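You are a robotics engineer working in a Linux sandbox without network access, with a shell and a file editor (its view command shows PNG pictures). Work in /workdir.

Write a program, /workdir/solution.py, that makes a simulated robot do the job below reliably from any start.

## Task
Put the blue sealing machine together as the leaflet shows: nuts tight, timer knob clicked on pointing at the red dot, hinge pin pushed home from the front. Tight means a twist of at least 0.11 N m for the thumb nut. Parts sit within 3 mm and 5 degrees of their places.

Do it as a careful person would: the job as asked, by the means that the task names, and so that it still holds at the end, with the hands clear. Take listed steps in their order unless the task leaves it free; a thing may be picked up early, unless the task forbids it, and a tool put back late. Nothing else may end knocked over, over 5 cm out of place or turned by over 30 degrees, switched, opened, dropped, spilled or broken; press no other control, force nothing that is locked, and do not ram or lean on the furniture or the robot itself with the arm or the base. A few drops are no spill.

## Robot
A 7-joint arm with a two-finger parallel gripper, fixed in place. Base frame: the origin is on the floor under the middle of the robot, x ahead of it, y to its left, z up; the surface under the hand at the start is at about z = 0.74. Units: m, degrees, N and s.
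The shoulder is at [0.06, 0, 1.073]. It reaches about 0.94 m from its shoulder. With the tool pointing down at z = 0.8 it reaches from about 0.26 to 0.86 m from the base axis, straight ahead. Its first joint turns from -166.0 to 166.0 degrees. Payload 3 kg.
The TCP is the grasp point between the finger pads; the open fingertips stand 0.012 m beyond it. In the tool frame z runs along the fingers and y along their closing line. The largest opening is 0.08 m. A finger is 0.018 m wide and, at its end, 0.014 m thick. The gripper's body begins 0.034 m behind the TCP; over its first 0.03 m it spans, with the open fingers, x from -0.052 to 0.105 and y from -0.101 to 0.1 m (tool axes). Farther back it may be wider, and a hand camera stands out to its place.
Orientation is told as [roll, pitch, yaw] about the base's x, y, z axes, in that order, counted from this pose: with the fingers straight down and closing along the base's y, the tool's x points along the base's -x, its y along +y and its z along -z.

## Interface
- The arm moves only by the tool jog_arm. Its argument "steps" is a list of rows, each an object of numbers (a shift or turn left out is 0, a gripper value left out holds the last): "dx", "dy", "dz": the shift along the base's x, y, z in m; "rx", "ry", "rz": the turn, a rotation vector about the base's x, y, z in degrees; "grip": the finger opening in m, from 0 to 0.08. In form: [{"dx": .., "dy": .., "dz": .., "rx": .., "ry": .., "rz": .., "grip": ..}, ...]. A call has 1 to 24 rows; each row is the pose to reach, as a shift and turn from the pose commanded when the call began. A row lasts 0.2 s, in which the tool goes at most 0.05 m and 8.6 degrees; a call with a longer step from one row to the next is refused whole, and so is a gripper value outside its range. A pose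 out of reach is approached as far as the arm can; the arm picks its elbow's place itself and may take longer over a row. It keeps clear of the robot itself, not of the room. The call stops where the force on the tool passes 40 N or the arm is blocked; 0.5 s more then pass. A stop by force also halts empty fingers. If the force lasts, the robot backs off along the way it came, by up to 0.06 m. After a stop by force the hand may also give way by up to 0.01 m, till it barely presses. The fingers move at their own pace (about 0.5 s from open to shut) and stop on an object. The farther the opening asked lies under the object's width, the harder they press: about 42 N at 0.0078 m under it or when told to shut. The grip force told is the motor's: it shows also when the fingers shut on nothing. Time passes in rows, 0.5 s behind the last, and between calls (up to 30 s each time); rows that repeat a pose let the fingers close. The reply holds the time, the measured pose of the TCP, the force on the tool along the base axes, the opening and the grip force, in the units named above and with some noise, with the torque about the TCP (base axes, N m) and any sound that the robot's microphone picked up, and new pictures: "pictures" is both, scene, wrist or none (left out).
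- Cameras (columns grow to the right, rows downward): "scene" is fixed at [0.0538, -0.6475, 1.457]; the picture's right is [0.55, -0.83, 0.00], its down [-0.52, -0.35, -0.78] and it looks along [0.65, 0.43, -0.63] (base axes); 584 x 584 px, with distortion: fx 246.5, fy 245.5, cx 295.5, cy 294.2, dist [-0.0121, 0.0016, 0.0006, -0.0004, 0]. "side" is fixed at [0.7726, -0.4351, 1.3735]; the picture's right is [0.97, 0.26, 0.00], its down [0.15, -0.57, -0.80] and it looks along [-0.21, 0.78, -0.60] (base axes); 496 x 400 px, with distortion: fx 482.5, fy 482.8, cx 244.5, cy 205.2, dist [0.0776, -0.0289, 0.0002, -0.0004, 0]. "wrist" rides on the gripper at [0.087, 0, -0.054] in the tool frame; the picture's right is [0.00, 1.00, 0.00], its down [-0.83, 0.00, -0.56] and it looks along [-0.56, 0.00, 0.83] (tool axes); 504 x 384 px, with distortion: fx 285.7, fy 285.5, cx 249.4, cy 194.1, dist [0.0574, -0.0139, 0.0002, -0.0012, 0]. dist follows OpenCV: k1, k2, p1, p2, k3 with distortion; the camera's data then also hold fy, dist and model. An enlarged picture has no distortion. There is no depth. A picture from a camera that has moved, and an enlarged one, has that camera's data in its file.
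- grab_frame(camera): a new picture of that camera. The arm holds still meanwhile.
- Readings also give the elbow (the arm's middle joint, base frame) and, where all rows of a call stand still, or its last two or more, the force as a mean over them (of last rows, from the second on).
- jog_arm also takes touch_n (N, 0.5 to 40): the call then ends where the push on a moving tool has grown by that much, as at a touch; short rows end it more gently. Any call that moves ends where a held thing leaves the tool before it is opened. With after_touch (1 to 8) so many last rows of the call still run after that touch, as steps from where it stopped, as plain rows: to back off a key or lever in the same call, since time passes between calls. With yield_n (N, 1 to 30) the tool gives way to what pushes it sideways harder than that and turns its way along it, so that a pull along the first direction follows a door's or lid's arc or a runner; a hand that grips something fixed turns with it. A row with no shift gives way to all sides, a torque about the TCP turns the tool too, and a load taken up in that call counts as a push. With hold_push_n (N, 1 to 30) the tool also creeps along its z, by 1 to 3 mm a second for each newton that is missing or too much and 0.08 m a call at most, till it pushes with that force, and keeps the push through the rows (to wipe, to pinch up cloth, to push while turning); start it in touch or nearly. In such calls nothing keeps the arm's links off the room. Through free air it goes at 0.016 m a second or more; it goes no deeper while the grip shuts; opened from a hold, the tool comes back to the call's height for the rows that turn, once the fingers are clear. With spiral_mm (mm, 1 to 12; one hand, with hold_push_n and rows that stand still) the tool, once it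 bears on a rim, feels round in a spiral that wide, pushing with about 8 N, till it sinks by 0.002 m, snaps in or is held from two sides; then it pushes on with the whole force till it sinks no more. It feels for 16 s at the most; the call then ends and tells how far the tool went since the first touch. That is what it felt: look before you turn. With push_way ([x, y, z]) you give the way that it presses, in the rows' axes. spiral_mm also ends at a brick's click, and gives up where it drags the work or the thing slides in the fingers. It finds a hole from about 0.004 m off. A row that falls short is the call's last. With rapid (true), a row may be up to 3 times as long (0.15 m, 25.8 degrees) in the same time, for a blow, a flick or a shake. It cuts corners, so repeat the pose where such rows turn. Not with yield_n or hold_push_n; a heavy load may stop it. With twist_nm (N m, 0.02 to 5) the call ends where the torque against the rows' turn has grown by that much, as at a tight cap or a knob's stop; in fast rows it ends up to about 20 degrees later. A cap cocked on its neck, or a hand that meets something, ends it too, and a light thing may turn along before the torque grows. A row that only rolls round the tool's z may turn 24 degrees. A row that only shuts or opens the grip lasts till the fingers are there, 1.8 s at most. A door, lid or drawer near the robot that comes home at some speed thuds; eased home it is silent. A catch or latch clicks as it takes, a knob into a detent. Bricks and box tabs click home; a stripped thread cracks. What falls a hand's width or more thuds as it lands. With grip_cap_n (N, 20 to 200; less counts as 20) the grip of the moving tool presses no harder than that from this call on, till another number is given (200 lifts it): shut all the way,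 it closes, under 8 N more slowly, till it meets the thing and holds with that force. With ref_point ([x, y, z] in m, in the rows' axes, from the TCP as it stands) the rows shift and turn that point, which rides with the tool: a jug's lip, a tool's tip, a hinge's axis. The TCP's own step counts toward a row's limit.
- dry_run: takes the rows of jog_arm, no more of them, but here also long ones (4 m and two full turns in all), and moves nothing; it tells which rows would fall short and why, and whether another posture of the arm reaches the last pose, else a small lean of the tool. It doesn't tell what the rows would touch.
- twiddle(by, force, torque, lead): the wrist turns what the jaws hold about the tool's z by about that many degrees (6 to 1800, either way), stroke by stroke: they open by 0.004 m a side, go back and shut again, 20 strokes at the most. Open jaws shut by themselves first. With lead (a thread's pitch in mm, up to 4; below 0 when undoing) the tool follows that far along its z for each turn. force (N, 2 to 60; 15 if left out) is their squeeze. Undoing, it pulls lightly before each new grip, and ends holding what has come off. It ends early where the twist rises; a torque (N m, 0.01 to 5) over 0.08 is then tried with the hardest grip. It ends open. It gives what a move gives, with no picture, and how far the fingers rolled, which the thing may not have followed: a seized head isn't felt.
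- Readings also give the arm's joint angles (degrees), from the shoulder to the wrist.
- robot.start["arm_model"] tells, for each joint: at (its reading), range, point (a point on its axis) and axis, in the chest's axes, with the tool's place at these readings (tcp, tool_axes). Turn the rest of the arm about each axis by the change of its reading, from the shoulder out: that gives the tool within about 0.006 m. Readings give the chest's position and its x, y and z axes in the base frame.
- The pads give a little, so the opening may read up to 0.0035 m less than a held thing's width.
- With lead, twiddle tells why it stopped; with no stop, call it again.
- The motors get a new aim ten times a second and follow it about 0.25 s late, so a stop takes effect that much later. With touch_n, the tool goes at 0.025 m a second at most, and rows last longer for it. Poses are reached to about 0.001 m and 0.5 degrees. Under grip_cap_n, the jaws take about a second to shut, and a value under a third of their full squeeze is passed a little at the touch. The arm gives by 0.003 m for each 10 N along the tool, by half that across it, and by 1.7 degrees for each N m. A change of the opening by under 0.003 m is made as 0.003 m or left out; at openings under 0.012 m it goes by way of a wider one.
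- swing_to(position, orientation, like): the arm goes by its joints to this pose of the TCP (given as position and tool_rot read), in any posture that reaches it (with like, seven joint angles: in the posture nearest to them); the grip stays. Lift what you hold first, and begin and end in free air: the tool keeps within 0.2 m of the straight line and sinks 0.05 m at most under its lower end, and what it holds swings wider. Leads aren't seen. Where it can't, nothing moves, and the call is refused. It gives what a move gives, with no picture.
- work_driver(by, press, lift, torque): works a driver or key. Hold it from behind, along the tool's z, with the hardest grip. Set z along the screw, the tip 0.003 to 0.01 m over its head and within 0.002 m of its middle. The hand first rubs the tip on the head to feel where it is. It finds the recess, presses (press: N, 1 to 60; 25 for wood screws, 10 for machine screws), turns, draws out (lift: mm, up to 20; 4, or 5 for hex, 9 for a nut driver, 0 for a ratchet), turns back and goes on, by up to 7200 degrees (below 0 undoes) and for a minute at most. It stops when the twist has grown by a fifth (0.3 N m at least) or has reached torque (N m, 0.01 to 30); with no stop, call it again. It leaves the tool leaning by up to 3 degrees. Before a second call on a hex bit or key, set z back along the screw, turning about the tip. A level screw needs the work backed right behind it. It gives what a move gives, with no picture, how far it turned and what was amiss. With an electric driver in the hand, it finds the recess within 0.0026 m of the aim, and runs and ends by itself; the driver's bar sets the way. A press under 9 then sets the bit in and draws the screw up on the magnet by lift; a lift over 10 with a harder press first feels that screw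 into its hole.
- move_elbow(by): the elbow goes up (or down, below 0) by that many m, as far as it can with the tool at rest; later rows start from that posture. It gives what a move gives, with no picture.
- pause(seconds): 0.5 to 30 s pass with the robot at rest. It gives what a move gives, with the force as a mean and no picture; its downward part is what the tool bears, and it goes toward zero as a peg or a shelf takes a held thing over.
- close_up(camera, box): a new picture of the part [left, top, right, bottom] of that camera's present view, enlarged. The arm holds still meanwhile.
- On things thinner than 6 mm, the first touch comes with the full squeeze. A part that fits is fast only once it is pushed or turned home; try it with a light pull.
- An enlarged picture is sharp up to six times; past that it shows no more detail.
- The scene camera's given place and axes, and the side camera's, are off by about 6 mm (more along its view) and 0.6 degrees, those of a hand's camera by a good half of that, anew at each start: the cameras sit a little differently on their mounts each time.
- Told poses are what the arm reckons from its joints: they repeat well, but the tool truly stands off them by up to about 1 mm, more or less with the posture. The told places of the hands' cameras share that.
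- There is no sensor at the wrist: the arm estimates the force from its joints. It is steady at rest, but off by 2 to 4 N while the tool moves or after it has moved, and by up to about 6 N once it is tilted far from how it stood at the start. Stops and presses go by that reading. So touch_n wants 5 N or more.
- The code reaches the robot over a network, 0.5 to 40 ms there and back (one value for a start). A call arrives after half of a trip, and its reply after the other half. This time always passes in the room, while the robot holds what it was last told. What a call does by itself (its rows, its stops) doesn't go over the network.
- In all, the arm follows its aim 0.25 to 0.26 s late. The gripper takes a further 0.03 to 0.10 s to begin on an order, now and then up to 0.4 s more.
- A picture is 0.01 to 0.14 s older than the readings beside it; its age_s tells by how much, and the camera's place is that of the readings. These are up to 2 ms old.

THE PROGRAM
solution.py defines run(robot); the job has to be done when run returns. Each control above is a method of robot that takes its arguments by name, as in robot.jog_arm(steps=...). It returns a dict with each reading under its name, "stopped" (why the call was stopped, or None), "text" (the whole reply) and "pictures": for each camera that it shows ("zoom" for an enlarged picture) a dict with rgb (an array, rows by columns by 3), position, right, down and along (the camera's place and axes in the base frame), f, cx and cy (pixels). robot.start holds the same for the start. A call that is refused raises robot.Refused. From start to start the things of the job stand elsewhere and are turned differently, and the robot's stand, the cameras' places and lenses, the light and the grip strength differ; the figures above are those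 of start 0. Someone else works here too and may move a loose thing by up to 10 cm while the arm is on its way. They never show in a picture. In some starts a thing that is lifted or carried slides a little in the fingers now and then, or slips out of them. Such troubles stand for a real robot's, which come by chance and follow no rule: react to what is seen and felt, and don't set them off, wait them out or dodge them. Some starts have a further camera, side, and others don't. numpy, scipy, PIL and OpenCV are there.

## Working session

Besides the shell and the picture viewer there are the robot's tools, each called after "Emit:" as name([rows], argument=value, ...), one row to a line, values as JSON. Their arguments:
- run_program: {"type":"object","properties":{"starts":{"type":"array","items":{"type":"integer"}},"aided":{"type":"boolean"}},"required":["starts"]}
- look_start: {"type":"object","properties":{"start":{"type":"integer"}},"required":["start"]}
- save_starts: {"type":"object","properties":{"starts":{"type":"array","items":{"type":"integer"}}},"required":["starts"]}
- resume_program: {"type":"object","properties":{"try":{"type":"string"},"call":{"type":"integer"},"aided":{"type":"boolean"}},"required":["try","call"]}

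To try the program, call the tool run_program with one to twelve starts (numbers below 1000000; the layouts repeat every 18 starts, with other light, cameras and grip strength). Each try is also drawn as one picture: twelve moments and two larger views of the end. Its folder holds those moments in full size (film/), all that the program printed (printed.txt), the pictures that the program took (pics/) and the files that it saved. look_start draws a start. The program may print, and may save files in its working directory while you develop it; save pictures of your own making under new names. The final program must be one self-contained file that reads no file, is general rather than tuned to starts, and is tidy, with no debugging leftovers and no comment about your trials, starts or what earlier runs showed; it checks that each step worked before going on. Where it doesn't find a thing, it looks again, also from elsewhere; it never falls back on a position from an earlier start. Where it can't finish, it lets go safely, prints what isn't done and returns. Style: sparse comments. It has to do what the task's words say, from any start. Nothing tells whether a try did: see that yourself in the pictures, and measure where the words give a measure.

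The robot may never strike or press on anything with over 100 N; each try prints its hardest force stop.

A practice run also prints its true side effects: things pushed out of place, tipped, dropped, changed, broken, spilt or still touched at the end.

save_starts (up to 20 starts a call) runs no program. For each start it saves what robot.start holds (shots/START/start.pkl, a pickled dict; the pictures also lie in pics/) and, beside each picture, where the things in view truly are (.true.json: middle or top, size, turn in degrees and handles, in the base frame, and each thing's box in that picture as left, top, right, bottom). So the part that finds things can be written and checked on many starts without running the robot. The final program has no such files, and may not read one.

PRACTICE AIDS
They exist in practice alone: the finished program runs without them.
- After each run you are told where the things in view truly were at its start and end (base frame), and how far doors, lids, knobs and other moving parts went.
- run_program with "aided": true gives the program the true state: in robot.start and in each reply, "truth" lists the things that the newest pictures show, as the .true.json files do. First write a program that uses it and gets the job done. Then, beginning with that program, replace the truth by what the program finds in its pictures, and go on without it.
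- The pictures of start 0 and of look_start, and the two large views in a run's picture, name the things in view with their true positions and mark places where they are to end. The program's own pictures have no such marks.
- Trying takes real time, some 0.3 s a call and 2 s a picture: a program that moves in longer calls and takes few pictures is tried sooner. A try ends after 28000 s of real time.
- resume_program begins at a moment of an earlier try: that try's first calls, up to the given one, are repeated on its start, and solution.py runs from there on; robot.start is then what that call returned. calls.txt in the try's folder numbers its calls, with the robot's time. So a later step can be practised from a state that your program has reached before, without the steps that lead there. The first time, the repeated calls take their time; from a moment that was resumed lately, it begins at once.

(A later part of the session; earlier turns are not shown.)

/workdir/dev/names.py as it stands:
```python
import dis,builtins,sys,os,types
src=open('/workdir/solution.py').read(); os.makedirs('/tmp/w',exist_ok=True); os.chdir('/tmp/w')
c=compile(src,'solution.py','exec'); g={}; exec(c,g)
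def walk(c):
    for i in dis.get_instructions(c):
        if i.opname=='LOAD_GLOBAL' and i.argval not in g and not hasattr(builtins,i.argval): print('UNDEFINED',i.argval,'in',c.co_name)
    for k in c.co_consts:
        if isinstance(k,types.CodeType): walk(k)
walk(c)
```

```bash
cd /workdir; cat src/e_arm.py src/f_bench.py
```

```text
# ---------------------------------------------------------------- the arm

class Trouble(Exception):
    """A step did not go as planned; the caller looks again and retries."""


class Missing(Trouble):
    """A part can't be found anywhere."""


class Arm:
    """Moves the hand frame: origin between the pads, z up the fingers, camera on the -x side."""

    LENS = (-86.6, 0.0, 54.2)

    def __init__(self, robot):
        self.robot = robot
        self.camera, self.pads = Camera(), np.zeros(3)
        self.heard, self.bias = "", np.zeros(3)
        self.take(robot.start)
        lens = View(robot.start["pictures"]["wrist"], self.camera).told
        self.bias = lens[:3, 3] - apply(self.told, self.LENS)
        self.take(robot.start)
        self.from_lens = inv(lens) @ self.told
        self.resync()
        model = robot.start["arm_model"]
        joints = np.array(model["point"]) * 1000
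        self.shoulder = joints[1] + np.array(robot.start["chest position"]) * 1000
        self.stretch = np.linalg.norm(joints[3] - joints[1]) + np.linalg.norm(joints[4] - joints[3])
        to_wrist = joints[4] - np.array(model["tcp"]) * 1000
        self.wrist_up = abs(to_wrist @ model["axis"][6])
        self.wrist_aside = np.linalg.norm(np.cross(to_wrist, model["axis"][6]))

    def take(self, reply):
        roll, pitch, yaw = reply["tool_rot"]
        self.told = pose(*np.array(reply["position"]) * 1000 + self.bias, yaw, pitch, roll)
        self.opening = reply["grip_width"] * 1000
        self.force = np.array(reply["wrist_force"], float)
        self.heard += reply["text"] + "\n"
        self.reply = reply
        return reply

    def snapped(self):
        return bool(re.search(r"heard:.*(snap|click)", self.heard))

    def resync(self, aim=None):
        self.aim, self.averaged = self.told.copy() if aim is None else aim, 1

    @property
    def hand(self):
        return self.told @ pose(*self.pads)

    @property
    def goal(self):
        return self.aim @ pose(*self.pads)

    def bearing(self, point):
        return heading(point[:2] - self.shoulder[:2])

    def twist(self, T):
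        """The hand's yaw from its bearing, unwrapped over the range of the last joint."""
        return wrap(yaw_of(T) - self.bearing(T[:3, 3]) - 45) + 45

    def slack(self, T):
        """How much farther the arm could stretch at this pose."""
        back = apply(inv(T), self.shoulder) - [0, 0, self.wrist_up]
        return self.stretch - np.hypot(np.hypot(*back[:2]) - self.wrist_aside, back[2])

    def between(self, A, B, speed, rate=6.0):
        bearings = self.bearing(A[:3, 3]), self.bearing(B[:3, 3])
        yaw = self.twist(B) - self.twist(A) + wrap(bearings[1] - bearings[0])
        leans = [turn_between(pose(yaw=yaw_of(T)), T) for T in (A, B)]
        turn = np.hypot(yaw, np.linalg.norm(leans[1] - leans[0]))
        rows = max(1, int(np.ceil(max(gap(A, B)[0] / (0.2 * speed), turn / rate))))
        path = []
        for s in np.arange(1, rows + 1) / rows:
            s -= 0.04 * np.sin(2 * np.pi * s)
            T = nudge([0, 0, 0, *(leans[0] + s * (leans[1] - leans[0]))]) @ pose(yaw=yaw_of(A) + s * yaw)
            T[:3, 3] = A[:3, 3] + s * (B[:3, 3] - A[:3, 3])
            path.append(T @ pose(*-self.pads))
        return path

    def path(self, targets, speed, rate=6.0):
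        return [T for A, B in zip([self.goal, *targets], targets) for T in self.between(A, B, speed, rate)]

    def row(self, T):
        values = np.r_[(T[:3, 3] - self.aim[:3, 3]) / 1000, turn_between(self.aim, T)]
        return dict(zip(("dx", "dy", "dz", "rx", "ry", "rz"), map(float, values)))

    def jog(self, rows, **options):
        try:
            return self.take(self.robot.jog_arm(steps=rows, **options))["stopped"]
        except self.robot.Refused as refusal:
            raise Trouble(str(refusal)) from refusal

    def move(self, *targets, speed=150.0, grip=None, touch=None, free=True, dwell=0, spin=False):
        """Goes through the targets at `speed` mm/s, setting the grip past the first of several.

        True if a touch of `touch` N ended the move.
        """
        path = self.path(targets, speed, 20.1 if spin else 6.0)
        path += path[-1:] * dwell
        grip_from = len(self.path(targets[:1], speed)) if len(targets) > 1 else 0
        options = {"touch_n": touch} if touch else {"rapid": True} if spin else {}
        while path:
            leg, path = path[:24], path[24:]
            rows = [self.row(T) for T in leg]
            if grip is not None and 0 <= grip_from < len(rows):
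                rows[grip_from]["grip"] = min(grip / 1000, 0.08)
            grip_from -= len(rows)
            stopped = self.jog(rows, **options)
            if stopped and touch and "as was asked" in stopped:
                places = np.array([T[:3, 3] for T in [self.aim] + leg])
                line = np.linspace(places[:-1], places[1:], 30).reshape(-1, 3)
                nearest = np.linalg.norm(line - self.told[:3, 3], axis=1).argmin()
                self.aim = leg[nearest % len(leg)].copy()
                self.aim[:3, 3] = line[nearest]
                self.averaged = min(self.averaged, 3)
                return True
            if stopped:
                self.resync()
                raise Trouble(stopped)
            self.aim = leg[-1]
        if free:
            # The commanded pose is never told: keep the record of it on the mean of the readings.
            self.averaged = 1 if gap(self.aim, self.told)[0] > 2.5 else min(self.averaged + 1, 8)
            shift = (self.told[:3, 3] - self.aim[:3, 3]) / self.averaged
            self.aim = displaced(self.aim, [*shift, *turn_between(self.aim, self.told) / self.averaged])
        return False

    def settle(self, target):
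        """Goes to a nearby pose and trims what friction leaves of the error."""
        self.move(target, speed=25, dwell=1)
        for _ in range(2):
            error = target[:3, 3] - self.hand[:3, 3]
            if np.linalg.norm(error) > 0.45:
                self.move(pose(*0.7 * error) @ self.goal, free=False, dwell=1)

    def sweep(self, poses, shut, opening):
        self.grip(shut)
        self.move(*poses, spin=True, free=False)
        self.grip(opening)

    def grip(self, opening):
        if self.jog([{"grip": float(np.clip(opening / 1000, 0, 0.08))}]):
            self.resync()

    def look(self):
        picture = self.robot.grab_frame(camera="wrist")["pictures"]["wrist"]
        return View(picture, self.camera, self.from_lens @ pose(*self.pads), self.opening)

    def zoom(self, view, point, size):
        """An enlarged picture, `size` mm wide, round a point of the present view."""
        frame = np.array([view.width, view.height])
        half = view.focal[0] * size / 2 / max(apply(inv(view.pose), point)[2], 20)
        half = np.clip(half / view.width, 1 / 12, 0.45) * frame
        middle = np.clip(view.project(point), half, frame - half)
        box = [int(round(v)) for v in np.r_[middle - half, middle + half]]
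        picture = self.robot.close_up(camera="wrist", box=box)["pictures"]["zoom"]
        return View(picture, self.camera, self.from_lens @ pose(*self.pads), self.opening)


# ---------------------------------------------------------------- the work place

class Bench:
    """Keeps track of where things are, and takes the hand safely among them."""

    CARRY = 135.0
    CLUTTER = 32.0

    def __init__(self, robot):
        self.arm = Arm(robot)
        self.table = TABLE
        self.things, self.base = [], None
        self.held, self.in_hand = None, None
        self.cells = np.dstack(np.meshgrid(*[np.arange(-1100, 1100, 5.0)] * 2))
        self.bare = np.zeros(self.cells.shape[:2], np.uint8)

    def all_of(self, kind):
        return [thing for thing in self.things if thing.kind is kind]

    def bodies(self, *but):
        held = [] if self.held in (None, *but) else [(self.held.kind.shape, self.arm.hand @ self.in_hand)]
        return held + [thing.body for thing in self.things if thing not in (self.held, *but)]

    def note_bare_table(self, view):
        warm, yellow, light = np.moveaxis(hues(view.rgb) - np.float32(view.camera.wood), 2, 0)
        rough = cv2.morphologyEx(light, cv2.MORPH_GRADIENT, np.ones((3, 3))) > 0.3
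        wood = (np.abs(cv2.blur(warm, (3, 3))) + np.abs(cv2.blur(yellow, (3, 3))) < 0.17) & ~rough & view.clear
        points = np.dstack([self.cells, np.full(self.bare.shape, self.table)])
        pixels = view.project(points)
        bare = pick_pixels(wood, pixels) & view.inside(pixels) & (np.linalg.norm(points - view.pose[:3, 3], axis=2) < 700)
        self.bare |= cv2.erode(cv2.medianBlur(np.uint8(bare), 3), np.ones((5, 5)))

    def is_bare(self, points):
        return pick_pixels(self.bare, (points[..., :2] - self.cells[0, 0]) / 5) > 0

    def room(self, T, cloud, but=()):
        """The least clearance of a cloud of points, carried at T, from the table and all on it."""
        points, need = apply(T, cloud[:, :3]), cloud[:, 3]
        floor = self.table + self.CLUTTER * ((need > 3) & ~self.is_bare(points))
        least = (points[:, 2] - floor - need).min()
        for thing in self.things:
            near = np.linalg.norm(points - thing.middle, axis=1) < 0.7 * thing.kind.size + 30
            if thing in (self.held, *but) or not near.any():
                continue
            local = apply(inv(thing.pose), points[near])
            for normals, offsets in thing.kind.shape.solids:
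                upper = normals @ thing.pose[2, :3] > -0.3
                least = min(least, ((local @ normals[upper].T - offsets[upper]).max(1) - need[near]).min())
        return least

    def within_reach(self, T, slack=8):
        return self.arm.slack(T) > slack and -100 < self.arm.twist(T) < 190 and self.radius(T) > 260

    def radius(self, T):
        return float(np.linalg.norm(T[:2, 3] - self.arm.shoulder[:2]))

    def drawn_in(self, T, by):
        return pose(*(by * unit(self.arm.shoulder[:2] - T[:2, 3]))) @ T

    def cloud(self):
        cloud = hand_skin(round(self.arm.opening))
        if self.held is None:
            return cloud
        points = apply(self.in_hand, self.held.kind.shape.points[::3])
        return np.vstack([cloud, np.c_[points, np.full(len(points), 3.0)]])

    def aloft(self, T):
        """The pose above T, drawn in if need be, in which the hand clears everything but the leaflet."""
        lowest = apply(T, self.cloud()[:, :3])[:, 2].min()
        T = raised(T, max(0.0, self.table + self.CARRY - 15 - lowest))
        while self.arm.slack(T) < 6:
            T = self.drawn_in(T, 2)
        return T

    def travel(self, T, grip=None):
        """Rises, goes over to T round the leaflet and comes down to it."""
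        arm, cloud = self.arm, self.cloud()
        up, over = self.aloft(arm.goal), self.aloft(T)
        for inward in (0, 50, 100, 170, 250):
            way = [up] + [self.drawn_in(P, min(inward, self.radius(P) - 330)) for P in (up, over) if inward] + [over]
            poses = [P for A, B in zip(way, way[1:]) for P in arm.between(A, B, 100)]
            if min(self.room(P, cloud) for P in poses) > min(3, self.room(up, cloud), self.room(over, cloud)) - 2:
                break
        way = [B for A, B in zip(way, way[1:] + [T]) if max(gap(A, B)) > 0.01]
        arm.move(up, *way or [T], speed=170, grip=grip, dwell=1)

    # ------------------------------------------------------------ looking

    def lookout(self, bearing, pitch=10, radius=540):
        T = pose(*self.arm.shoulder[:2], self.table + 340, bearing) @ pose(radius, pitch=pitch)
        self.travel(T, grip=None if self.held else 80)
        return self.arm.look()

    def viewpoint(self, point, height, yaw):
        """A free pose near the one that shows a point from this height, the camera facing along yaw."""
        T = pose(point[0], point[1], point[2] + height, yaw) @ pose(87 - 0.5 * (height + 54))
        T[2, 3] = max(T[2, 3], self.table + self.CARRY)
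        while self.radius(T) > 300 and (self.arm.slack(T) < 15 or self.room(T, hand_skin(80)) < 5):
            T = self.drawn_in(T, 8)
        return T

    def sighted(self, views, kind, levels, least, radius=420):
        things = []
        for view in views:
            eye = view.pose
            ahead = eye[:3, 3] + eye[:3, 2] * min((self.table - eye[2, 3]) / eye[2, 2], 560)
            others = self.bodies(*self.all_of(kind))
            things += detect(view, kind, [raised(kind.lies[0], self.table + level) for level in levels], ahead, radius, others, 7)
        return [thing for thing in distinct(things) if thing.merit > least]

    def blue_bearing(self):
        view = View(self.arm.robot.start["pictures"]["scene"], Camera())
        points = np.c_[self.cells.reshape(-1, 2), np.full(self.bare.size, self.table + 40)]
        points = points[(np.abs(np.hypot(*points[:, :2].T) - 650) < 300) & (points[:, 0] > 0)]
        points = points[tint(view, "blue", points) > 0.8]
        return float(np.median([self.arm.bearing(p) for p in points])) if len(points) > 30 else 0.0

    def find_base(self):
        first = self.blue_bearing()
        for turn in (0, 15, -15, 40, -40, 65, -65):
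            view = self.lookout(np.clip(first + turn, -100, 100))
            self.arm.camera.wood = wood_of([view])
            found = self.sighted([view], BASE, [0], 0.36)
            if found:
                return found[0]
        raise Trouble("the base is nowhere to be seen")

    def calibrate(self, distant):
        """Learns how the camera sits on the hand from the base, seen from several sides, and the fingers."""
        arm, base, camera, views = self.arm, self.base, self.arm.camera, []
        for twist, height in ((170, 150), (85, 110), (-80, 150), (0, 100)):
            self.travel(self.viewpoint(base.middle, height, arm.bearing(base.middle) + twist))
            views.append(arm.look())
        fits = [(view, *locate([view], BASE, base.pose, [6, 6, 4, 0.6, 0.6, 0.8])) for view in views + distant]
        marks = [(view, *view.edges_of(BASE.shape, T)[:2]) for view, T, share in fits if share > 0.6]
        if len(marks) < 3:
            raise Trouble("the base can't be measured")
        views += [arm.zoom(views[-1], apply(arm.hand, [-9, side * (arm.opening / 2 + 7), 0]), 45) for side in (-1, 1)]
        of_fingers, edges = [copy(view) for view in views], finger_edges(arm.opening)
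        for view in of_fingers:
            view.fingers = []
        first = pose(*base.pose[:2, 3], self.table + BED, yaw_of(base.pose))
        sigma = np.array([4, 4, 7, 0.5, 0.5, 0.5, 10, 10, 1.5, 0.08, 0.08, 2, 0.7, 0.7, 0.7])

        def sights(x, fingers=True):
            camera.mount, base.pose = x[:6], first @ nudge(x[6:12])
            return ([(view, *base.body, ()) for view, _, _ in marks]
                    + [(view, edges, view.hand @ pose(*x[12:]), ()) for view in of_fingers if fingers])

        def misses(x):
            sights(x, False)
            return np.concatenate([x / sigma] + [(view.project(apply(base.pose, local)) - pixels).ravel() / 4
                                                 for view, local, pixels in marks])

        x, share, _ = adjust(sights, sigma, (2.2, 2.0, 1.5, 1.0, 0.6, 0.5), least_squares(misses, 0 * sigma).x)
        sights(x)
        camera.doubt, arm.pads, self.table = 1.5, arm.pads + x[12:], base.pose[2, 3] - BED
        note('calib',camera.mount,arm.pads,share,[round(f[2],2) for f in fits],base.pose)

    def survey(self):
        self.things = []
        self.base = self.find_base()
        self.things.append(self.base)
        bearing = self.arm.bearing(self.base.middle)
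        for turn in (0, 20, -20):
            ahead = self.lookout(bearing + turn, -28, 470)
            self.things += self.sighted([ahead], LEAFLET, [0], 0.3, 330)[:1]
            if self.all_of(LEAFLET):
                break
        views = [self.lookout(bearing + turn) for turn in (-25, 0, 25)]
        self.arm.camera.wood = wood_of(views)
        self.calibrate(views)
        for leaflet in self.all_of(LEAFLET):
            leaflet.pose = locate([ahead], LEAFLET, leaflet.pose, [8, 8, 2, 0.1, 0.1, 1.5], self.bodies(leaflet))[0]
        for view in views:
            self.note_bare_table(view)
        for kind, level, number in ((LEVER, 0, 1), (HOLDER, 0, 1), (PLATE, RAILS, 2), (BAR, RAILS, 1),
                                    (COVER, RAILS, 1), (WIRE, RAILS, 1), (NUT, 0, 4), (KNOB, 0, 1)):
            self.things += self.sighted(views, kind, [level], 0.35)[:number]
```

```bash
cd /workdir; cat src/g_handle.py
```

```text
# ---------------------------------------------------------------- keeping sight of things

class Watcher(Bench):
    """Keeps the record of things true to what the camera shows."""

    def __init__(self, robot):
        super().__init__(robot)
        self.last_seen = {}

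    def loose(self, kind):
        return [thing for thing in self.all_of(kind) if not thing.fitted]

    def lose(self, thing, near):
        self.things.remove(thing)
        self.held, self.last_seen[thing.kind] = None, near

    def views_of(self, *points, size=50):
        view = self.arm.look()
        return [view] + [self.arm.zoom(view, point, size) for point in points if view.inside(view.project(point), -15)]

    def refit_base(self, views, doubt=1.5):
        base = self.base
        pivot = pose(*self.arm.hand[:2, 3], base.pose[2, 3], yaw_of(base.pose))
        T, share = locate(views, BASE, base.pose, [doubt, doubt, 1, 0.15, 0.15, doubt / 3], self.bodies(base), pivot)
        if share > 0.45:
            self.move_base(T)
        return share > 0.45

    def move_base(self, T):
        change = T @ inv(self.base.pose)
        for thing in self.things:
            if thing.fitted or thing is self.base:
                thing.pose = change @ thing.pose

    def recover_base(self):
        for height, twist in ((150, 0), (230, 40), (230, -40), (180, 100)):
            self.travel(self.viewpoint(self.base.middle, height, self.arm.bearing(self.base.middle) + twist))
            view = self.arm.look()
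            if self.refit_base([view], 5):
                return
            found = detect(view, BASE, [pose(z=self.table + BED)], self.base.middle, 160)
            if found and found[0].merit > 0.3:
                return self.move_base(found[0].pose)
        raise Trouble("the base is nowhere to be seen")

    def close_view(self, thing, view):
        return self.arm.zoom(view, thing.middle, 70 + thing.kind.size) if thing.kind.size < 80 else view

    def look_at(self, thing, yaw):
        self.travel(self.viewpoint(thing.middle, 110 + max(0.0, thing.kind.size - 170) * 0.6, yaw), grip=80)
        view = self.arm.look()
        self.note_bare_table(view)
        return self.close_view(thing, view)

    def confirm(self, thing, yaw):
        """Checks from above that a thing still lies as noted. Returns the view that shows it."""
        kind = thing.kind
        if apply(inv(self.viewpoint(thing.middle, 110, yaw)), thing.middle)[0] < -25:
            yaw = self.arm.bearing(thing.middle)
        view = self.look_at(thing, yaw)
        lies = [pose(z=thing.pose[2, 3]) @ rotation_of(thing.pose)] if tilt_of(thing.pose) < 3 else []
        found = detect(view, kind, lies, thing.middle, 22, self.bodies(thing), 2)
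        self.merit_of([view], thing, [2, 2, 0.7, 0.3, 0.3, 1])
        best = max([thing] + found, key=lambda guess: guess.merit)
        note('confirm',kind.name,thing.pose,thing.merit,*[x for f in found[:1] for x in (f.pose,f.merit)])
        thing.pose = best.pose
        if best.merit < (0.35 if thing.studied else 0.45):
            self.lose(thing, thing.middle)
            return None
        return view

    def merit_of(self, views, thing, sigma):
        others = self.bodies(thing)
        thing.pose, share = locate(views, thing.kind, thing.pose, sigma, others)
        thing.merit = share * np.sqrt(np.mean([colour_merit(view, thing.kind, thing.pose, others) for view in views]))
        return thing.merit

    def study(self, thing):
        """Looks at a stray thing from two sides to learn how it lies. Returns it, if it is truly there."""
        kind, bearing, views, guesses = thing.kind, self.arm.bearing(thing.middle), [], []
        level = apply(thing.pose, kind.shape.points)[:, 2].min()
        level = self.table if level < self.table + 7 or kind in (LEVER, HOLDER) else level
        for twist in (-35, 55):
            views.append(self.look_at(thing, bearing + twist))
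            guesses += [guess for lie in kind.lies
                        for guess in detect(views[-1], kind, [raised(lie, level)], thing.middle, 28, self.bodies(), 3)[:1]]
            thing = max(guesses, key=lambda guess: guess.merit, default=None)
            if thing is None or thing.merit < 0.15:
                return None
        for guess in guesses:
            lean = (8, 2) if kind.size > 80 else (1.5, 1.5)
            self.merit_of(views, guess, [2, 2, 3, *lean, 4 if kind.size < 80 else 0.7])
        thing = max(guesses, key=lambda guess: guess.merit)
        note('study',kind.name,thing.pose,[round(float(g.merit),2) for g in guesses])
        thing.pose, thing.studied = squared(kind, thing.pose), True
        return thing if thing.merit > 0.45 else None

    def outlooks(self, near):
        """Views of ever more of the table, beginning round a point."""
        arm, base = self.arm, self.base
        places = [(near, 170, 0), (near, 270, 0), (near, 200, 100), (near, 200, 175), (near, 200, -80)]
        places = [] if near is None else places
        places += [(apply(base.pose, [x, 0, -BED]) + 70 * unit(base.middle - arm.shoulder), 210, twist)
                   for x, twist in ((90, 175), (90, 90), (-110, 175), (-110, -80))]
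        for point, height, twist in places:
            self.travel(self.viewpoint([*point[:2], self.table], height, arm.bearing(point) + twist), grip=80)
            yield arm.look()
        for (pitch, radius), turn in product(((10, 620), (20, 420)), (-45, -20, 5, 30, 50)):
            yield self.lookout(arm.bearing(base.middle) + turn, pitch, radius)

    def search(self, kind, near):
        """Finds a thing of this kind that isn't where it was, or hasn't been seen yet."""
        levels = [self.table + level for level in ((0,) if kind is HOLDER else (0, RAILS, BED + 2))]
        lies = [raised(lie, level) for level in levels for lie in kind.lies]
        refuted = []
        for view in self.outlooks(near):
            eye = view.pose
            ahead = eye[:3, 3] + eye[:3, 2] * (self.table - eye[2, 3]) / eye[2, 2]
            found = [thing for lie in lies
                     for thing in detect(view, kind, [lie], ahead, eye[2, 3] - self.table, self.bodies(), 4)
                     if thing.merit > (0.38 if kind.size < 80 else 0.25) and self.plausible(thing, refuted)]
            for candidate in distinct(found)[:2]:
                note('candidate',kind.name,candidate.pose,candidate.merit)
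                thing = self.study(candidate)
                if thing and self.plausible(thing):
                    return self.things.append(thing)
                refuted.append(candidate)

    def plausible(self, thing, refuted=()):
        x, y, z = apply(inv(self.base.pose), thing.middle)
        on_base = -172 < x < 132 and abs(y) < 44
        known = self.all_of(thing.kind) + list(refuted)
        return (on_base == (z > -5) and np.hypot(x, y) < 650
                and all(np.linalg.norm(thing.middle - other.middle) > 12 for other in known))

    def choose(self, kind):
        if kind in self.last_seen or not self.loose(kind):
            self.search(kind, self.last_seen.pop(kind, None))
        if not self.loose(kind):
            raise Missing(f"no {kind.name} is to be seen")
        return min(self.loose(kind), key=lambda thing: (not thing.studied, self.radius(thing.pose)))


# ---------------------------------------------------------------- taking and setting down

LEANS = ([(0, 0)] + [(sign * pitch, 0) for pitch in (6, 12, 17, 22, 27) for sign in (-1, 1)]
         + list(product((-27, -22, -15, 0, 15, 22, 27), (-14, -7, 7, 14))))
STEEPEST = (-24, 43)  # how far the hand can pitch with its fingertips at the table


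def toppled(thing):
    return tilt_of(thing.pose) > 30


def cheapest(options):
    return min(options, key=lambda option: option[0], default=(np.inf, None))


class Handler(Watcher):
    """Takes parts in a hold that suits their seat, and watches them in the fingers."""

    def holds(self, thing):
        """Hand poses in the part's frame, with their costs."""
        kind, grip = thing.kind, GRIPS[thing.kind]
        for (cost, x, yaw), (pitch, roll) in product(grip.holds, LEANS):
            if kind.size > 80:
                corner = 9.6 * abs(np.sin(np.radians(pitch))) * (1.0 if kind is COVER else 0.4)
                depth = grip.depth + corner - grip.width / 2 * abs(np.tan(np.radians(roll)))
                yield cost + abs(pitch) / 2 + (MAKESHIFT + abs(roll) if roll else 0), pose(x, 0, depth, yaw, pitch, roll) @ pose(z=TIP)
                continue
            if not roll or kind is HOLDER:
                hold = pose(roll=1.3 * roll) @ pose(x, 0, grip.depth + 6, yaw, pitch) @ pose(z=TIP - 6)
                yield cost + abs(pitch) / 2 + abs(roll) / 4, hold
            if not kind.fold:
                yield MAKESHIFT + abs(pitch) / 2 + abs(roll), pose(x, 0, 16.5, yaw + 5, pitch, 0.75 * roll) @ pose(z=TIP - 6)

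    def righting_holds(self, thing):
        """Holds on a toppled nut or knob: the farther the hand can then pitch it upright, the better."""
        top = heading(thing.pose[:3, 2])
        ways = [(top, 1), (top + 180, 0)] if tilt_of(thing.pose) < 150 else product(range(0, 360, 20), (0, 1))
        for (yaw, end), pitch in product(ways, (*STEEPEST, -12, 0, 15, 30)):
            hand = pose(*thing.middle, yaw, pitch) @ pose(z=TIP - 6)
            yield MAKESHIFT + 70 - abs(STEEPEST[end] - pitch), inv(thing.pose) @ hand

    def unhindered(self, thing, hold, limit=5.0):
        """The hold, raised until the fingertips clear what the part lies on."""
        width, T = GRIPS[thing.kind].width, thing.pose @ hold
        tips = skin(-9.6, 9.6, width / 2, width / 2 + 19, -TIP, 2 - TIP, 4, 0)
        overlap = -self.room(T, np.vstack([tips, tips * [1, -1, 1, 1]]), [thing]) - 0.1
        return inv(thing.pose) @ raised(T, np.clip(overlap, 0, limit))

    def awkwardness(self, T):
        return abs(self.arm.twist(T) - 30) / 60 + max(0.0, 25 - self.arm.slack(T)) / 6 if self.within_reach(T) else np.inf

    def tightness(self, T, thing):
        """A cost for the lack of room round the hand, infinite where it doesn't fit."""
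        cloud, but = hand_skin(round(GRIPS[thing.kind].width + 9)), [] if thing.kind is HOLDER else [thing]
        body = cloud[:, 3] > 3
        room = self.room(T, cloud[body], but)
        if room < -3 or self.room(raised(T, 0.8), cloud[~body], but) < 0:
            return np.inf
        return max(0.0, 8 - room) / 3 + 6 * max(0.0, -room)

    def effort(self, thing, place, hold):
        """The cost of holding a part at a place, and for the pin also at the other end of its travel."""
        total = 0.0
        for back in (0, PIN_TRAVEL) if thing.kind in (PIN, HOLDER) else (0,):
            T = place @ pose(-back) @ hold
            total += self.awkwardness(T)
            total += self.tightness(T, thing) if total < np.inf else 0
        return total

    def best_seat(self, thing, hold, seats):
        hold = inv(squared(PIN, inv(hold))) if thing.kind is HOLDER else hold
        places = [(self.base.pose @ raised(seat, GRIPS[thing.kind].drop), seat) for seat in seats]
        bounds = [self.awkwardness(place @ hold) + tilt_of(seat) for place, seat in places]
        best = np.inf, None
        for k in np.argsort(bounds):
            if bounds[k] < best[0]:
                place, seat = places[k]
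                best = cheapest([best, (self.effort(thing, place, hold) + tilt_of(seat), seat)])
        return best

    def plan(self, thing, seats=()):
        """The best hold for taking a part to one of its seats or, without seats, for lifting it at all."""
        holds = self.holds(thing) if not toppled(thing) else self.righting_holds(thing) if thing.kind in (NUT, KNOB) else []
        options = [(cost + self.awkwardness(thing.pose @ hold), cost, hold) for cost, hold in holds if cost < MAKESHIFT or not seats]
        best = 45 if seats else np.inf, None
        for bound, cost, hold in sorted(options, key=lambda option: option[0]):
            if bound < best[0]:
                hold = self.unhindered(thing, hold)
                cost += self.effort(thing, thing.pose, hold)
                cost += self.best_seat(thing, hold, seats)[0] if seats and cost < best[0] else 0
                best = cheapest([best, (cost, hold)])
        return best[1]

    def take(self, thing, hold, view):
        arm, kind, width = self.arm, thing.kind, GRIPS[thing.kind].width
        self.travel(raised(thing.pose @ hold, 38), grip=width + 9)
        views = self.views_of(apply(thing.pose @ hold, [0, 0, -8]), size=60) + [view]
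        sigma = [1.5, 1.5, 1.2, 0.5, 0.5, 1.0 if kind.fold or toppled(thing) else 0.01]
        T, share = locate(views, kind, thing.pose, sigma, self.bodies(thing))
        if share < 0.35:
            self.lose(thing, thing.middle)
            raise Trouble(f"the {kind.name} doesn't show as it should")
        T = T if kind.fold else untwisted(T, thing.pose) if toppled(thing) else T
        thing.pose = T
        target = T @ self.unhindered(thing, hold)
        arm.move(raised(target, 20), speed=100)
        if arm.move(target, speed=20, touch=7, free=False):
            if gap(arm.hand, target)[0] > 5:
                raise Trouble(f"the fingers met something beside the {kind.name}")
            arm.move(raised(arm.goal, 0.3), free=False)
        arm.grip(0)
        note('take',kind.name,'hold',hold,'err',inv(target)@arm.hand,arm.opening,arm.reply['finger_force'],'slack',arm.slack(target))
        if abs(arm.opening + 1.2 - width) > 2.8:
            raise Trouble(f"the fingers didn't close on the {kind.name}")
        self.held, self.in_hand = thing, inv(arm.hand) @ thing.pose
        self.in_hand[1, 3] -= apply(self.in_hand, kind.middle)[1]
        if kind is HOLDER:
            self.held, thing.kind = Thing(PIN, thing.pose), EMPTY_HOLDER
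            self.things.append(self.held)
            self.in_hand = squared(PIN, self.in_hand)
            arm.move(pose(*-PIN_TRAVEL * thing.pose[:3, 0]) @ arm.goal, speed=30, free=False)
            note('drawn',arm.force)

    def still_held(self):
        return self.held is not None and self.arm.opening > 0.4 * GRIPS[self.held.kind].width

    def held_views(self, *marks):
        points = apply(self.in_hand, [(-7, 0, 0), (22, 0, 0)]) if self.held.kind is PIN else [(-8, 0, -8)]
        return self.views_of(*marks, *apply(self.arm.hand, points))

    def refit_held(self, views):
        """Measures how the part sits in the fingers. Returns how far it has slid."""
        thing, hand = self.held, views[0].hand
        if not self.still_held():
            raise Trouble(f"the {thing.kind.name} has left the fingers")
        spin, fits = 0.5 if thing.kind.fold else 0.01, []
        for sigma in ([0.8, 0.4, 0.6, 1, 1, spin], [4, 0.6, 3, 3, 7, 2 * spin], [9, 1, 5, 5, 16, 4 * spin]):
            fits.append(locate(views, thing.kind, hand @ self.in_hand, sigma, self.bodies(thing), hand @ pose(z=-6)))
            if fits[-1][1] > 0.7:
                break
        T, share = max(fits, key=lambda fit: fit[1] + 0.08 * (fit is fits[0]))
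        if share < 0.3:
            raise Trouble(f"the {thing.kind.name} can't be made out in the fingers")
        before, self.in_hand = self.in_hand, inv(hand) @ T
        return np.linalg.norm(apply(before - self.in_hand, thing.kind.shape.points), axis=1).max()

    def release(self, rise=45):
        thing = self.held
        thing.pose, self.held = self.arm.hand @ self.in_hand, None
        self.arm.grip(self.arm.opening + 8)
        if rise:
            self.arm.move(raised(self.arm.goal, rise), speed=90, dwell=1)
        return thing

    def free_places(self, kind):
        """Level poses on bare table within easy reach, the nearest first."""
        cells = self.cells[::5, ::5].reshape(-1, 2)
        radius = np.linalg.norm(cells - self.arm.shoulder[:2], axis=1)
        cells = cells[(radius > 400) & (radius < 700) & self.is_bare(cells)]
        half = max(kind.size / 2 + 8, 38)
        patch = skin(-half, half, -38, 38, 3, 3, 8, 0)[::2]
        for cell in sorted(cells, key=lambda c: np.linalg.norm(c - self.arm.hand[:2, 3])):
            for turn in (0, 180, 45, -135, -45, 135, 90, -90):
                T = pose(*cell, self.table, self.arm.bearing(cell) + turn)
                if self.is_bare(apply(T, patch[:, :3])).all() and self.room(T, patch) > 2:
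                    yield T

    def putting_poses(self, seats):
        """Hand poses that set the held part on bare table as near upright as can be, each with
        whether it could then be taken as is wanted."""
        thing, kind, hold = self.held, self.held.kind, inv(self.in_hand)
        pitch = min(range(STEEPEST[0], STEEPEST[1] + 1), key=lambda pitch: tilt_of(pose(pitch=pitch) @ self.in_hand))
        lean = pose(pitch=pitch) @ rotation_of(self.in_hand)
        if kind.fold or tilt_of(lean) < 8:
            lean = kind.lies[0]
        else:
            lean = raised(lean, 0.4 - apply(lean, kind.shape.points)[:, 2].min())
        for place in islice(self.free_places(kind), 600):
            thing.pose = place @ pose(*-apply(lean, kind.middle)[:2]) @ lean
            target = thing.pose @ self.unhindered(thing, hold, 14)
            if self.within_reach(target, 25) and self.tightness(target, thing) < np.inf:
                yield target, tilt_of(lean) > 8 or self.plan(thing, seats) is not None

    def set_down(self, seats=()):
        arm, thing, chosen = self.arm, self.held, None
        for target, handy in islice(self.putting_poses(seats), 40):
            chosen = target if handy or chosen is None else chosen
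            if handy:
                break
        if chosen is None:
            raise Trouble(f"there is no room to set the {thing.kind.name} down")
        note('set down',chosen,chosen@self.in_hand)
        self.travel(raised(chosen, 18))
        arm.move(chosen, speed=15, touch=6, free=False)
        self.release()
        if tilt_of(thing.pose) > 8:
            self.lose(thing, thing.middle)
        else:
            thing.pose, thing.studied = pose(*thing.pose[:2, 3], self.table, yaw_of(thing.pose)) @ thing.kind.lies[0], True

    def fetch(self, kind, seats):
        """Ends with a part of this kind in the fingers, and returns the seat that suits the hold."""
        for _ in range(9):
            if self.held:
                cost, seat = self.best_seat(self.held, inv(self.in_hand), seats)
                if cost < np.inf and tilt_of(self.in_hand) < 32:
                    return seat
                self.set_down(seats)
            thing = self.choose(HOLDER if kind is PIN and not self.all_of(EMPTY_HOLDER) else kind)
            hold = self.plan(thing, seats)
            view = self.confirm(thing, self.arm.bearing(thing.middle) if hold is None else yaw_of(thing.pose @ hold))
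            if view is None:
                continue
            direct = self.plan(thing, seats)
            hold = self.plan(thing) if direct is None else direct
            if hold is None:
                self.lose(thing, thing.middle)
                raise Trouble(f"the {kind.name} can't be taken as it lies")
            self.take(thing, hold, view)
            if direct is None:
                self.set_down(seats)
        raise Trouble(f"no hold on the {kind.name} suits its seat")
```

```bash
cd /workdir; cat src/h_job.py; cat dev/wrap.py; cat dev/mk.sh
```

```text
# ---------------------------------------------------------------- the assembly

NUT_SEAT, NUT_TRAVEL, LEAD = 4.3, 5.0, 0.8


class Job(Handler):
    def __init__(self, robot):
        super().__init__(robot)

        def either_way(y, z):
            return [pose(0, y, z, yaw, 0, roll) for yaw in (0, 180) for roll in (0, -4, 4, -8, 8)]

        self.steps = [(BAR, self.lay, either_way(0, 0)), (WIRE, self.lay, either_way(0, 5)), (COVER, self.lay, either_way(0, 0))]
        self.steps += [(PLATE, self.lay, either_way(y, 1.1)) for y in (25.5, -25.5)]
        self.steps += [(NUT, self.screw_on, [pose(x, y, NUT_SEAT, yaw) for yaw in range(0, 360, 15)]) for x, y in STUDS]
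        self.steps += [(KNOB, self.click_on, [pose(111, -29, 0.5)]), (LEVER, self.lay, [pose(-145, 0, 28)]),
                       (PIN, self.push_in, [pose(-145, -20.6, 28, 90)])]
        self.begun = None  # a part that is on the machine but not yet fast

    def assemble(self):
        if self.base is None:
            self.survey()
        while self.steps:
            kind, fit, seats = self.steps[0]
            for attempt in range(8):
                try:
                    note('STEP',len(self.steps),kind.name); checkpoint(self)
                    if attempt:
                        self.regroup(seats, regrip=attempt % 2 == 0)
                    fit(kind, seats)
                    break
                except Trouble as trouble:
                    note('TROUBLE',trouble)
                    if attempt == 7 or isinstance(trouble, Missing):
                        raise
            self.steps.pop(0)
            self.begun = None

    def regroup(self, seats, regrip):
        if self.held and not self.still_held():
            self.lose(self.held, self.arm.hand[:3, 3])
        if not self.held:
            self.arm.grip(self.arm.opening + 8)
        elif regrip:
            self.set_down(seats)

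    def withdraw(self):
        self.regroup((), regrip=True)
        self.travel(self.drawn_in(raised(self.aloft(self.arm.goal), 60), 60), grip=80)

    def hand_for(self, seat):
        return self.base.pose @ seat @ inv(self.in_hand)

    def held_at(self, seat):
        return inv(self.base.pose @ seat) @ self.arm.hand @ self.in_hand

    def line_up(self, seat, mark):
        """Brings the held part to a pose on the base, watching both. mark is a point of the base to enlarge."""
        arm = self.arm
        aside = 55 * np.sign(apply(inv(self.base.pose), arm.shoulder)[1]) if self.held.kind is LEVER else 0
        self.travel(self.hand_for(pose(0, aside, 45) @ seat))
        above = self.held_views(apply(self.base.pose, mark))
        self.refit_held(above)
        if not self.refit_base(above, 3):
            self.recover_base()
            self.travel(self.hand_for(raised(seat, 45)))
            above = []
        for lift in (4, 0, 0):
            target = self.hand_for(raised(seat, lift))
            if not self.within_reach(target, 2) or self.tightness(target, self.held) == np.inf:
                raise Trouble(f"the {self.held.kind.name} has slid too far in the fingers")
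            arm.move(target, speed=70, dwell=1)
            views = self.held_views(apply(self.base.pose, mark))
            slid = self.refit_held(views)
            self.refit_base(views + above)
            if slid < 2:
                break
        arm.settle(self.hand_for(seat))
        note('lined',self.held_at(seat),'slack',arm.slack(arm.hand))

    def misplacement(self, thing, seat, views):
        """Measures a part that has been let go. Returns how far it is from its seat, in mm and degrees."""
        kind = thing.kind
        thing.pose = self.base.pose @ seat
        self.refit_base(views)
        lean, place = 60 / (kind.size + 30), self.base.pose @ seat
        sigma = [1.5, 1.0, 1.5, 0.01 if kind is PIN else 1.0, lean, 2 * lean if kind.fold else 0.01]
        thing.pose, share = locate(views, kind, place, sigma, self.bodies(thing))
        note('INSPECT',kind.name,inv(place)@thing.pose,share)
        if share < 0.3:
            return np.inf, np.inf
        return np.linalg.norm(thing.middle - apply(place, kind.middle)), gap(thing.pose, place)[1]

    def inspect(self, thing, seat, within=2.2):
        """Books a part as fitted if it is seen to sit in its place."""
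        middle = apply(self.base.pose @ seat, thing.kind.middle)
        for twist in (None, 0, 70):
            if twist is not None:
                self.travel(self.viewpoint(middle, 60 + thing.kind.size / 4, self.arm.bearing(middle) + twist), grip=80)
            off, turned = self.misplacement(thing, seat, self.views_of(middle, size=40 + thing.kind.size))
            if off < within and turned < 3.5:
                thing.fitted = True
                return True
        return False

    def lay(self, kind, seats):
        arm, seat = self.arm, self.fetch(kind, seats)
        end = np.sign(apply(seat @ inv(self.in_hand), [-90, 0, 0])[0])
        mark = {PLATE: (55 * end, seat[1, 3], 15), COVER: (80 * end, 0, 12)}.get(kind, (95 * end, 0, 14))
        self.line_up(raised(seat, {COVER: 10, LEVER: 34}.get(kind, 17 - seat[2, 3])), mark)
        cloud, top = hand_skin(round(arm.opening + 8)), GRIPS[kind].drop
        drops = np.arange(0.2 + tilt_of(seat) / 4, top, 0.3)
        drop = next((z for z in drops if self.room(self.hand_for(raised(seat, z)), cloud) > 0.2), top)
        arm.move(self.hand_for(raised(seat, drop)), speed=10, touch=6, free=False)
        self.refit_held(self.views_of())
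        at = self.held_at(seat)
        note('lay',drop,at,arm.force,arm.reply['stopped'])
        if (apply(at, kind.middle) - kind.middle)[2] > drop + 2 or tilt_of(at) > 3:
            raise Trouble(f"the {kind.name} doesn't go down")
        thing = self.release(70)
        if not self.inspect(thing, pose(*seat[:3, 3], yaw_of(seat))):
            self.lose(thing, thing.middle)
            raise Trouble(f"the {kind.name} doesn't sit in its place")

    # ------------------------------------------------------------ thumb nuts

    def start_nut(self, seats):
        arm, seat = self.arm, self.fetch(NUT, seats)
        self.line_up(raised(seat, 17 - NUT_SEAT), (*seat[:2, 3], 14))
        arm.move(self.hand_for(raised(seat, 2)), speed=7, touch=6, free=False)
        self.refit_held(self.views_of(apply(arm.hand, [0, 0, -10])))
        note('nut on',self.held_at(seat),arm.force)
        if self.held_at(seat)[2, 3] > NUT_TRAVEL + 2.5:
            raise Trouble("the thumb nut doesn't go on its stud")
        self.begun = self.release(rise=0)
        self.begun.fitted = True

    def nut_height(self, nut, seat):
        views = self.views_of(nut.middle)
        self.refit_base(views)
        T, _ = locate(views, NUT, nut.pose, [0.15, 0.15, 2, 0.2, 0.2, 0.01], self.bodies(nut))
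        height = (inv(self.base.pose @ seat) @ T)[2, 3]
        nut.pose = self.base.pose @ raised(seat, height)
        return height

    def stroke(self, nut, seat):
        """Hand poses 10 degrees apart that turn a nut clockwise, leaning only where room or reach is short."""
        longest, centre = [], apply(self.base.pose @ seat, [0, 0, 12.5])
        for lean in (0, -7, 7, -13, 13, -18, 18, -23, 23):
            run = []
            for twist in range(180, -91, -10):
                T = pose(z=abs(lean) / 6) @ pose(*centre, self.arm.bearing(centre) + twist, lean) @ pose(z=TIP - 6)
                run = run + [T] if self.within_reach(T, 6) and self.tightness(T, nut) < 4 else []
                longest = max(longest, run, key=len)
            if len(longest) > 8:
                break
        if len(longest) < 5:
            raise Trouble("there is no room to turn the thumb nut")
        return longest[max(0, len(longest) - 18):][:17]

    def screw_on(self, kind, seats):
        if self.begun:
            self.travel(raised(self.stroke(self.begun, seats[0])[0], 25), grip=26)
            self.refit_base(self.views_of(), 3)
        else:
            self.start_nut(seats)
        arm, nut, seat = self.arm, self.begun, seats[0]
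        for count in range(12):
            height, stroke = self.nut_height(nut, seat), self.stroke(nut, seat)
            note('nut height',height,len(stroke),stroke[0])
            if height < -2.2:
                self.lose(nut, nut.middle)
                self.begun = None
                raise Trouble(f"the {kind.name} has not taken the thread")
            if count == 0 and min(gap(arm.hand, T)[1] for T in stroke) > 7:
                self.travel(raised(stroke[0], 22), grip=26)
                arm.move(stroke[0], speed=40)
            if height < 0.9 and self.tighten(stroke):
                break
            for _ in range(round(np.clip(36 * (height - 0.2) / LEAD, 16, 80) / (len(stroke) - 1))):
                arm.move(*self.way_back(stroke), spin=True)
                arm.sweep(stroke[::-2][::-1], 13, 26)
        else:
            raise Trouble(f"the {kind.name} doesn't come tight")
        arm.move(raised(arm.goal, 30), speed=90, dwell=1)
        if not self.inspect(nut, seat):
            raise Trouble(f"the {kind.name} doesn't sit in its place")

    def way_back(self, stroke):
        nearest = np.argmin([gap(self.arm.hand, T)[1] for T in stroke])
        return stroke[:max(nearest, 1):2][::-1]

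    def tighten(self, stroke):
        """Turns with the hardest grip. A tight nut stays behind, and its corners force the fingers apart."""
        arm, forced = self.arm, 0
        arm.move(*self.way_back(stroke), spin=True)
        arm.grip(0)
        narrowest = arm.opening
        log=[]
        for T in stroke[1:]:
            arm.move(T, free=False)
            log.append((round(arm.opening,1),arm.reply['torque'][2]))
            narrowest = min(narrowest, arm.opening)
            forced += arm.opening > narrowest + 0.55
            if forced == 2:
                break
        note('tighten',log,arm.reply['finger_force'],'crack' in arm.heard)
        arm.grip(26)
        return forced > 0

    # ------------------------------------------------------------ push fits

    def press_home(self, way, limit):
        """Pushes on by small steps until something snaps in, or the force reaches a limit."""
        arm, before = self.arm, self.arm.force
        for _ in range(24):
            note('press',arm.hand,arm.force)
            if arm.snapped() or (before - arm.force) @ way > limit:
                break
            arm.move(pose(*0.8 * way) @ arm.goal, free=False)
        return arm.snapped()

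    def click_on(self, kind, seats):
        arm = self.arm
        if not self.begun:
            seat = self.fetch(kind, seats)
            self.line_up(raised(seat, 11.5), (111, -29, 10))
            arm.heard = ""
            arm.move(self.hand_for(raised(seat, 1.5)), speed=7, touch=6, free=False)
            self.refit_held(self.views_of(arm.hand[:3, 3], size=40))
            at = self.held_at(seat)
            note('knob at',at)
            if at[2, 3] < 4:
                arm.move(self.hand_for(raised(seat, 0.5)), speed=7, free=False)
            if at[2, 3] >= 4 or not self.press_home(-self.base.pose[:3, 2], 30):
                raise Trouble(f"the {kind.name} doesn't click on")
            self.begun = self.release(40)
            self.begun.fitted = True
        if not self.inspect(self.begun, seats[0]):
            self.set_pointer(self.begun, seats[0])
            raise Trouble(f"the {kind.name} doesn't point at the red dot")

    def set_pointer(self, knob, seat):
        arm, place = self.arm, self.base.pose @ seat
        error = np.clip(yaw_of(inv(place) @ knob.pose), -15, 15)
        start = place @ pose(yaw=error) @ inv(self.in_hand)
        self.travel(raised(start, 22), grip=28)
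        arm.move(start, speed=20, touch=7, free=False)
        arm.grip(14)
        arm.move(self.hand_for(seat), free=False, dwell=1)
        note('set pointer',error,arm.reply['torque'])
        arm.grip(28)
        arm.move(raised(arm.goal, 40), speed=90, dwell=1)

    def slide(self, target):
        """Goes gently toward a pose, until it is reached or a touch repeats at the same place."""
        for _ in range(5):
            before = self.arm.hand
            if not self.arm.move(target, speed=10, touch=6, free=False) or gap(before, self.arm.hand)[0] < 0.8:
                break
            note('touch',self.arm.hand,self.arm.force)

    def start_pin(self, seats):
        arm, seat = self.arm, self.fetch(PIN, seats)
        self.line_up(seat @ pose(-PIN_TRAVEL - 4), seat[:3, 3])
        for rise in (0, 2, -2, 4, -4):
            arm.move(self.hand_for(seat @ pose(-PIN_TRAVEL, 0, rise)), speed=20, dwell=1)
            self.slide(self.hand_for(seat @ pose(-17, 0, rise)))
            note('pin in',rise,self.held_at(seat),arm.force)
            if self.held_at(seat)[0, 3] > -24 and self.still_held():
                self.begun = self.release(rise=0)
                self.begun.fitted = True
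                return
            arm.move(self.hand_for(seat @ pose(-PIN_TRAVEL - 4, 0, rise)), speed=20, free=False)
            views = self.held_views()
            self.refit_held(views)
            self.refit_base(views)
        raise Trouble("the hinge pin doesn't find its hole")

    def push_in(self, kind, seats):
        """The pin is let go part of the way in, so that the holes line it up, and pushed on by its end."""
        arm, seat = self.arm, seats[0]
        if self.begun:
            self.travel(self.hand_for(seat @ pose(-PIN_TRAVEL)))
        else:
            self.start_pin(seats)
            arm.move(self.hand_for(seat @ pose(-PIN_TRAVEL)), speed=40)
        arm.grip(2)
        self.slide(self.hand_for(seat))
        note('pushed',inv(self.base.pose@seat)@arm.hand,arm.force,arm.snapped())
        arm.move(pose(*-4 * (self.base.pose @ seat)[:3, 0]) @ arm.goal, speed=20)
        arm.move(raised(arm.goal, 25), raised(self.hand_for(seat), 55), speed=90, grip=60, dwell=1)
        if not self.inspect(self.begun, seat, 1.3):
            raise Trouble(f"the {kind.name} isn't home")


def run(robot):
    job = Job(robot)
    try:
        job.assemble()
    except Trouble as trouble:
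        print(f"Gave up: {trouble}. Not fitted: {', '.join(kind.name for kind, _, _ in job.steps)}.")
    try:
        job.withdraw()
    except Trouble as trouble:
        print(f"Could not withdraw: {trouble}.")

# ======== dev wrapper
import time, pickle, traceback, os
np.set_printoptions(precision=2, suppress=True, linewidth=200)
_LOG = open('log.txt', 'w'); _N = [0, 0.0]; _FITS = []; _T0 = time.time(); _TRUTH = {}
def _fmt(a):
    if isinstance(a, np.ndarray) and a.shape == (4, 4):
        return '<%.1f %.1f %.1f|r%.1f p%.1f y%.1f>' % (*a[:3, 3], *Rotation.from_matrix(a[:3, :3]).as_euler('xyz', degrees=True))
    return '%.2f' % a if isinstance(a, (float, np.floating)) else str(a)
def note(*a):
    print(f'[{_N[0]} t{_N[1]:.0f}]', *map(_fmt, a), file=_LOG, flush=True)
class _Robot:
    def __init__(s, r): s._r = r; s.start = r.start; s.Refused = r.Refused; s._f = open('replies.txt', 'w'); s._p = open('replies.pkl', 'wb'); pickle.dump(r.start, s._p)
    def __getattr__(s, n):
        def call(**k):
            _N[0] += 1; r = getattr(s._r, n)(**k); _N[1] = r.get('t', _N[1])
            pickle.dump((n, k, {**r, 'pictures': {c: {a: b for a, b in p.items() if a != 'rgb'} for c, p in r.get('pictures', {}).items()}}), s._p); s._p.flush()
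            if n not in ('close_up', 'grab_frame'):
                print(_N[0], n, {a: b for a, b in k.items() if a != 'steps'}, len(k.get('steps', [])), ' | '.join(l for l in r['text'].split('\n') if not l.startswith(('chest', 'elbow'))), file=s._f, flush=True)
            return r
        return call
def shot(name, views, items):
    ims = []
    for v in views:
        im = (255 * (v.rgb[:, :, ::-1] / 255.) ** 0.7).astype(np.uint8).copy()
        for it in items:
            for p in v.edges_of(*it)[1]: im[int(round(p[1])), int(round(p[0]))] = (0, 255, 0); im[int(round(p[1])), int(round(p[0])) + 1] = (0, 255, 0)
        cv2.putText(im, f'{_N[0]} {name}', (4, 14), 0, .5, (255, 255, 255)); ims.append(cv2.resize(im, (504, 384)))
    cv2.imwrite(f'v{_N[0]:04d}_{name.split()[0]}.jpg', np.hstack(ims), [1, 88])
_locate = locate
def locate(views, kind, T, sigma, others=(), pivot=None):
    import sys
    R, share = _locate(views, kind, T, sigma, others, pivot)
    who = sys._getframe(1).f_code.co_name
    if who not in ('detect', '<listcomp>', 'calibrate'):
        note('  ', who, kind.name.split()[-1], R, 'moved', inv(T) @ R, share)
        shot(f'{kind.name.split()[-1]} {share:.2f}', views, [(kind.shape, R, others)])
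    return R, share
class _P(pickle.Pickler):
    def persistent_id(s, o):
        if isinstance(o, Kind): return 'K' + o.name
        if isinstance(o, _Robot): return 'R'
        if isinstance(o, type) and globals().get(o.__name__) is o and o.__name__ in ('Job', 'Arm', 'Thing', 'Camera'): return 'C' + o.__name__
def checkpoint(job):
    import gzip
    steps = job.steps; job.steps = len(steps)
    with gzip.open(f'ck{_N[0]:04d}.gz', 'wb') as f: _P(f).dump(job)
    job.steps = steps
def restore(data, robot):
    import gzip, io
    class U(pickle.Unpickler):
        def persistent_load(s, i):
            return robot if i == 'R' else globals()[i[1:]] if i[0] == 'C' else next(k for k in globals().values() if isinstance(k, Kind) and k.name == i[1:])
    old = U(io.BytesIO(gzip.decompress(data))).load()
    init = Arm.__init__; Arm.__init__ = lambda s, r: None; job = Job(robot); Arm.__init__ = init
    steps = job.steps[-old.steps:]; job.__dict__.update(old.__dict__); job.steps = steps
    return job
_run = run
def run(robot):
    try: _run(_Robot(robot))
    except Exception: note(traceback.format_exc()); print(traceback.format_exc()[-600:])
    note('end', time.time() - _T0, time.process_time())
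#!/bin/bash
cd /workdir; cat src/*.py $1 dev/wrap.py > solution.py; python dev/names.py
```

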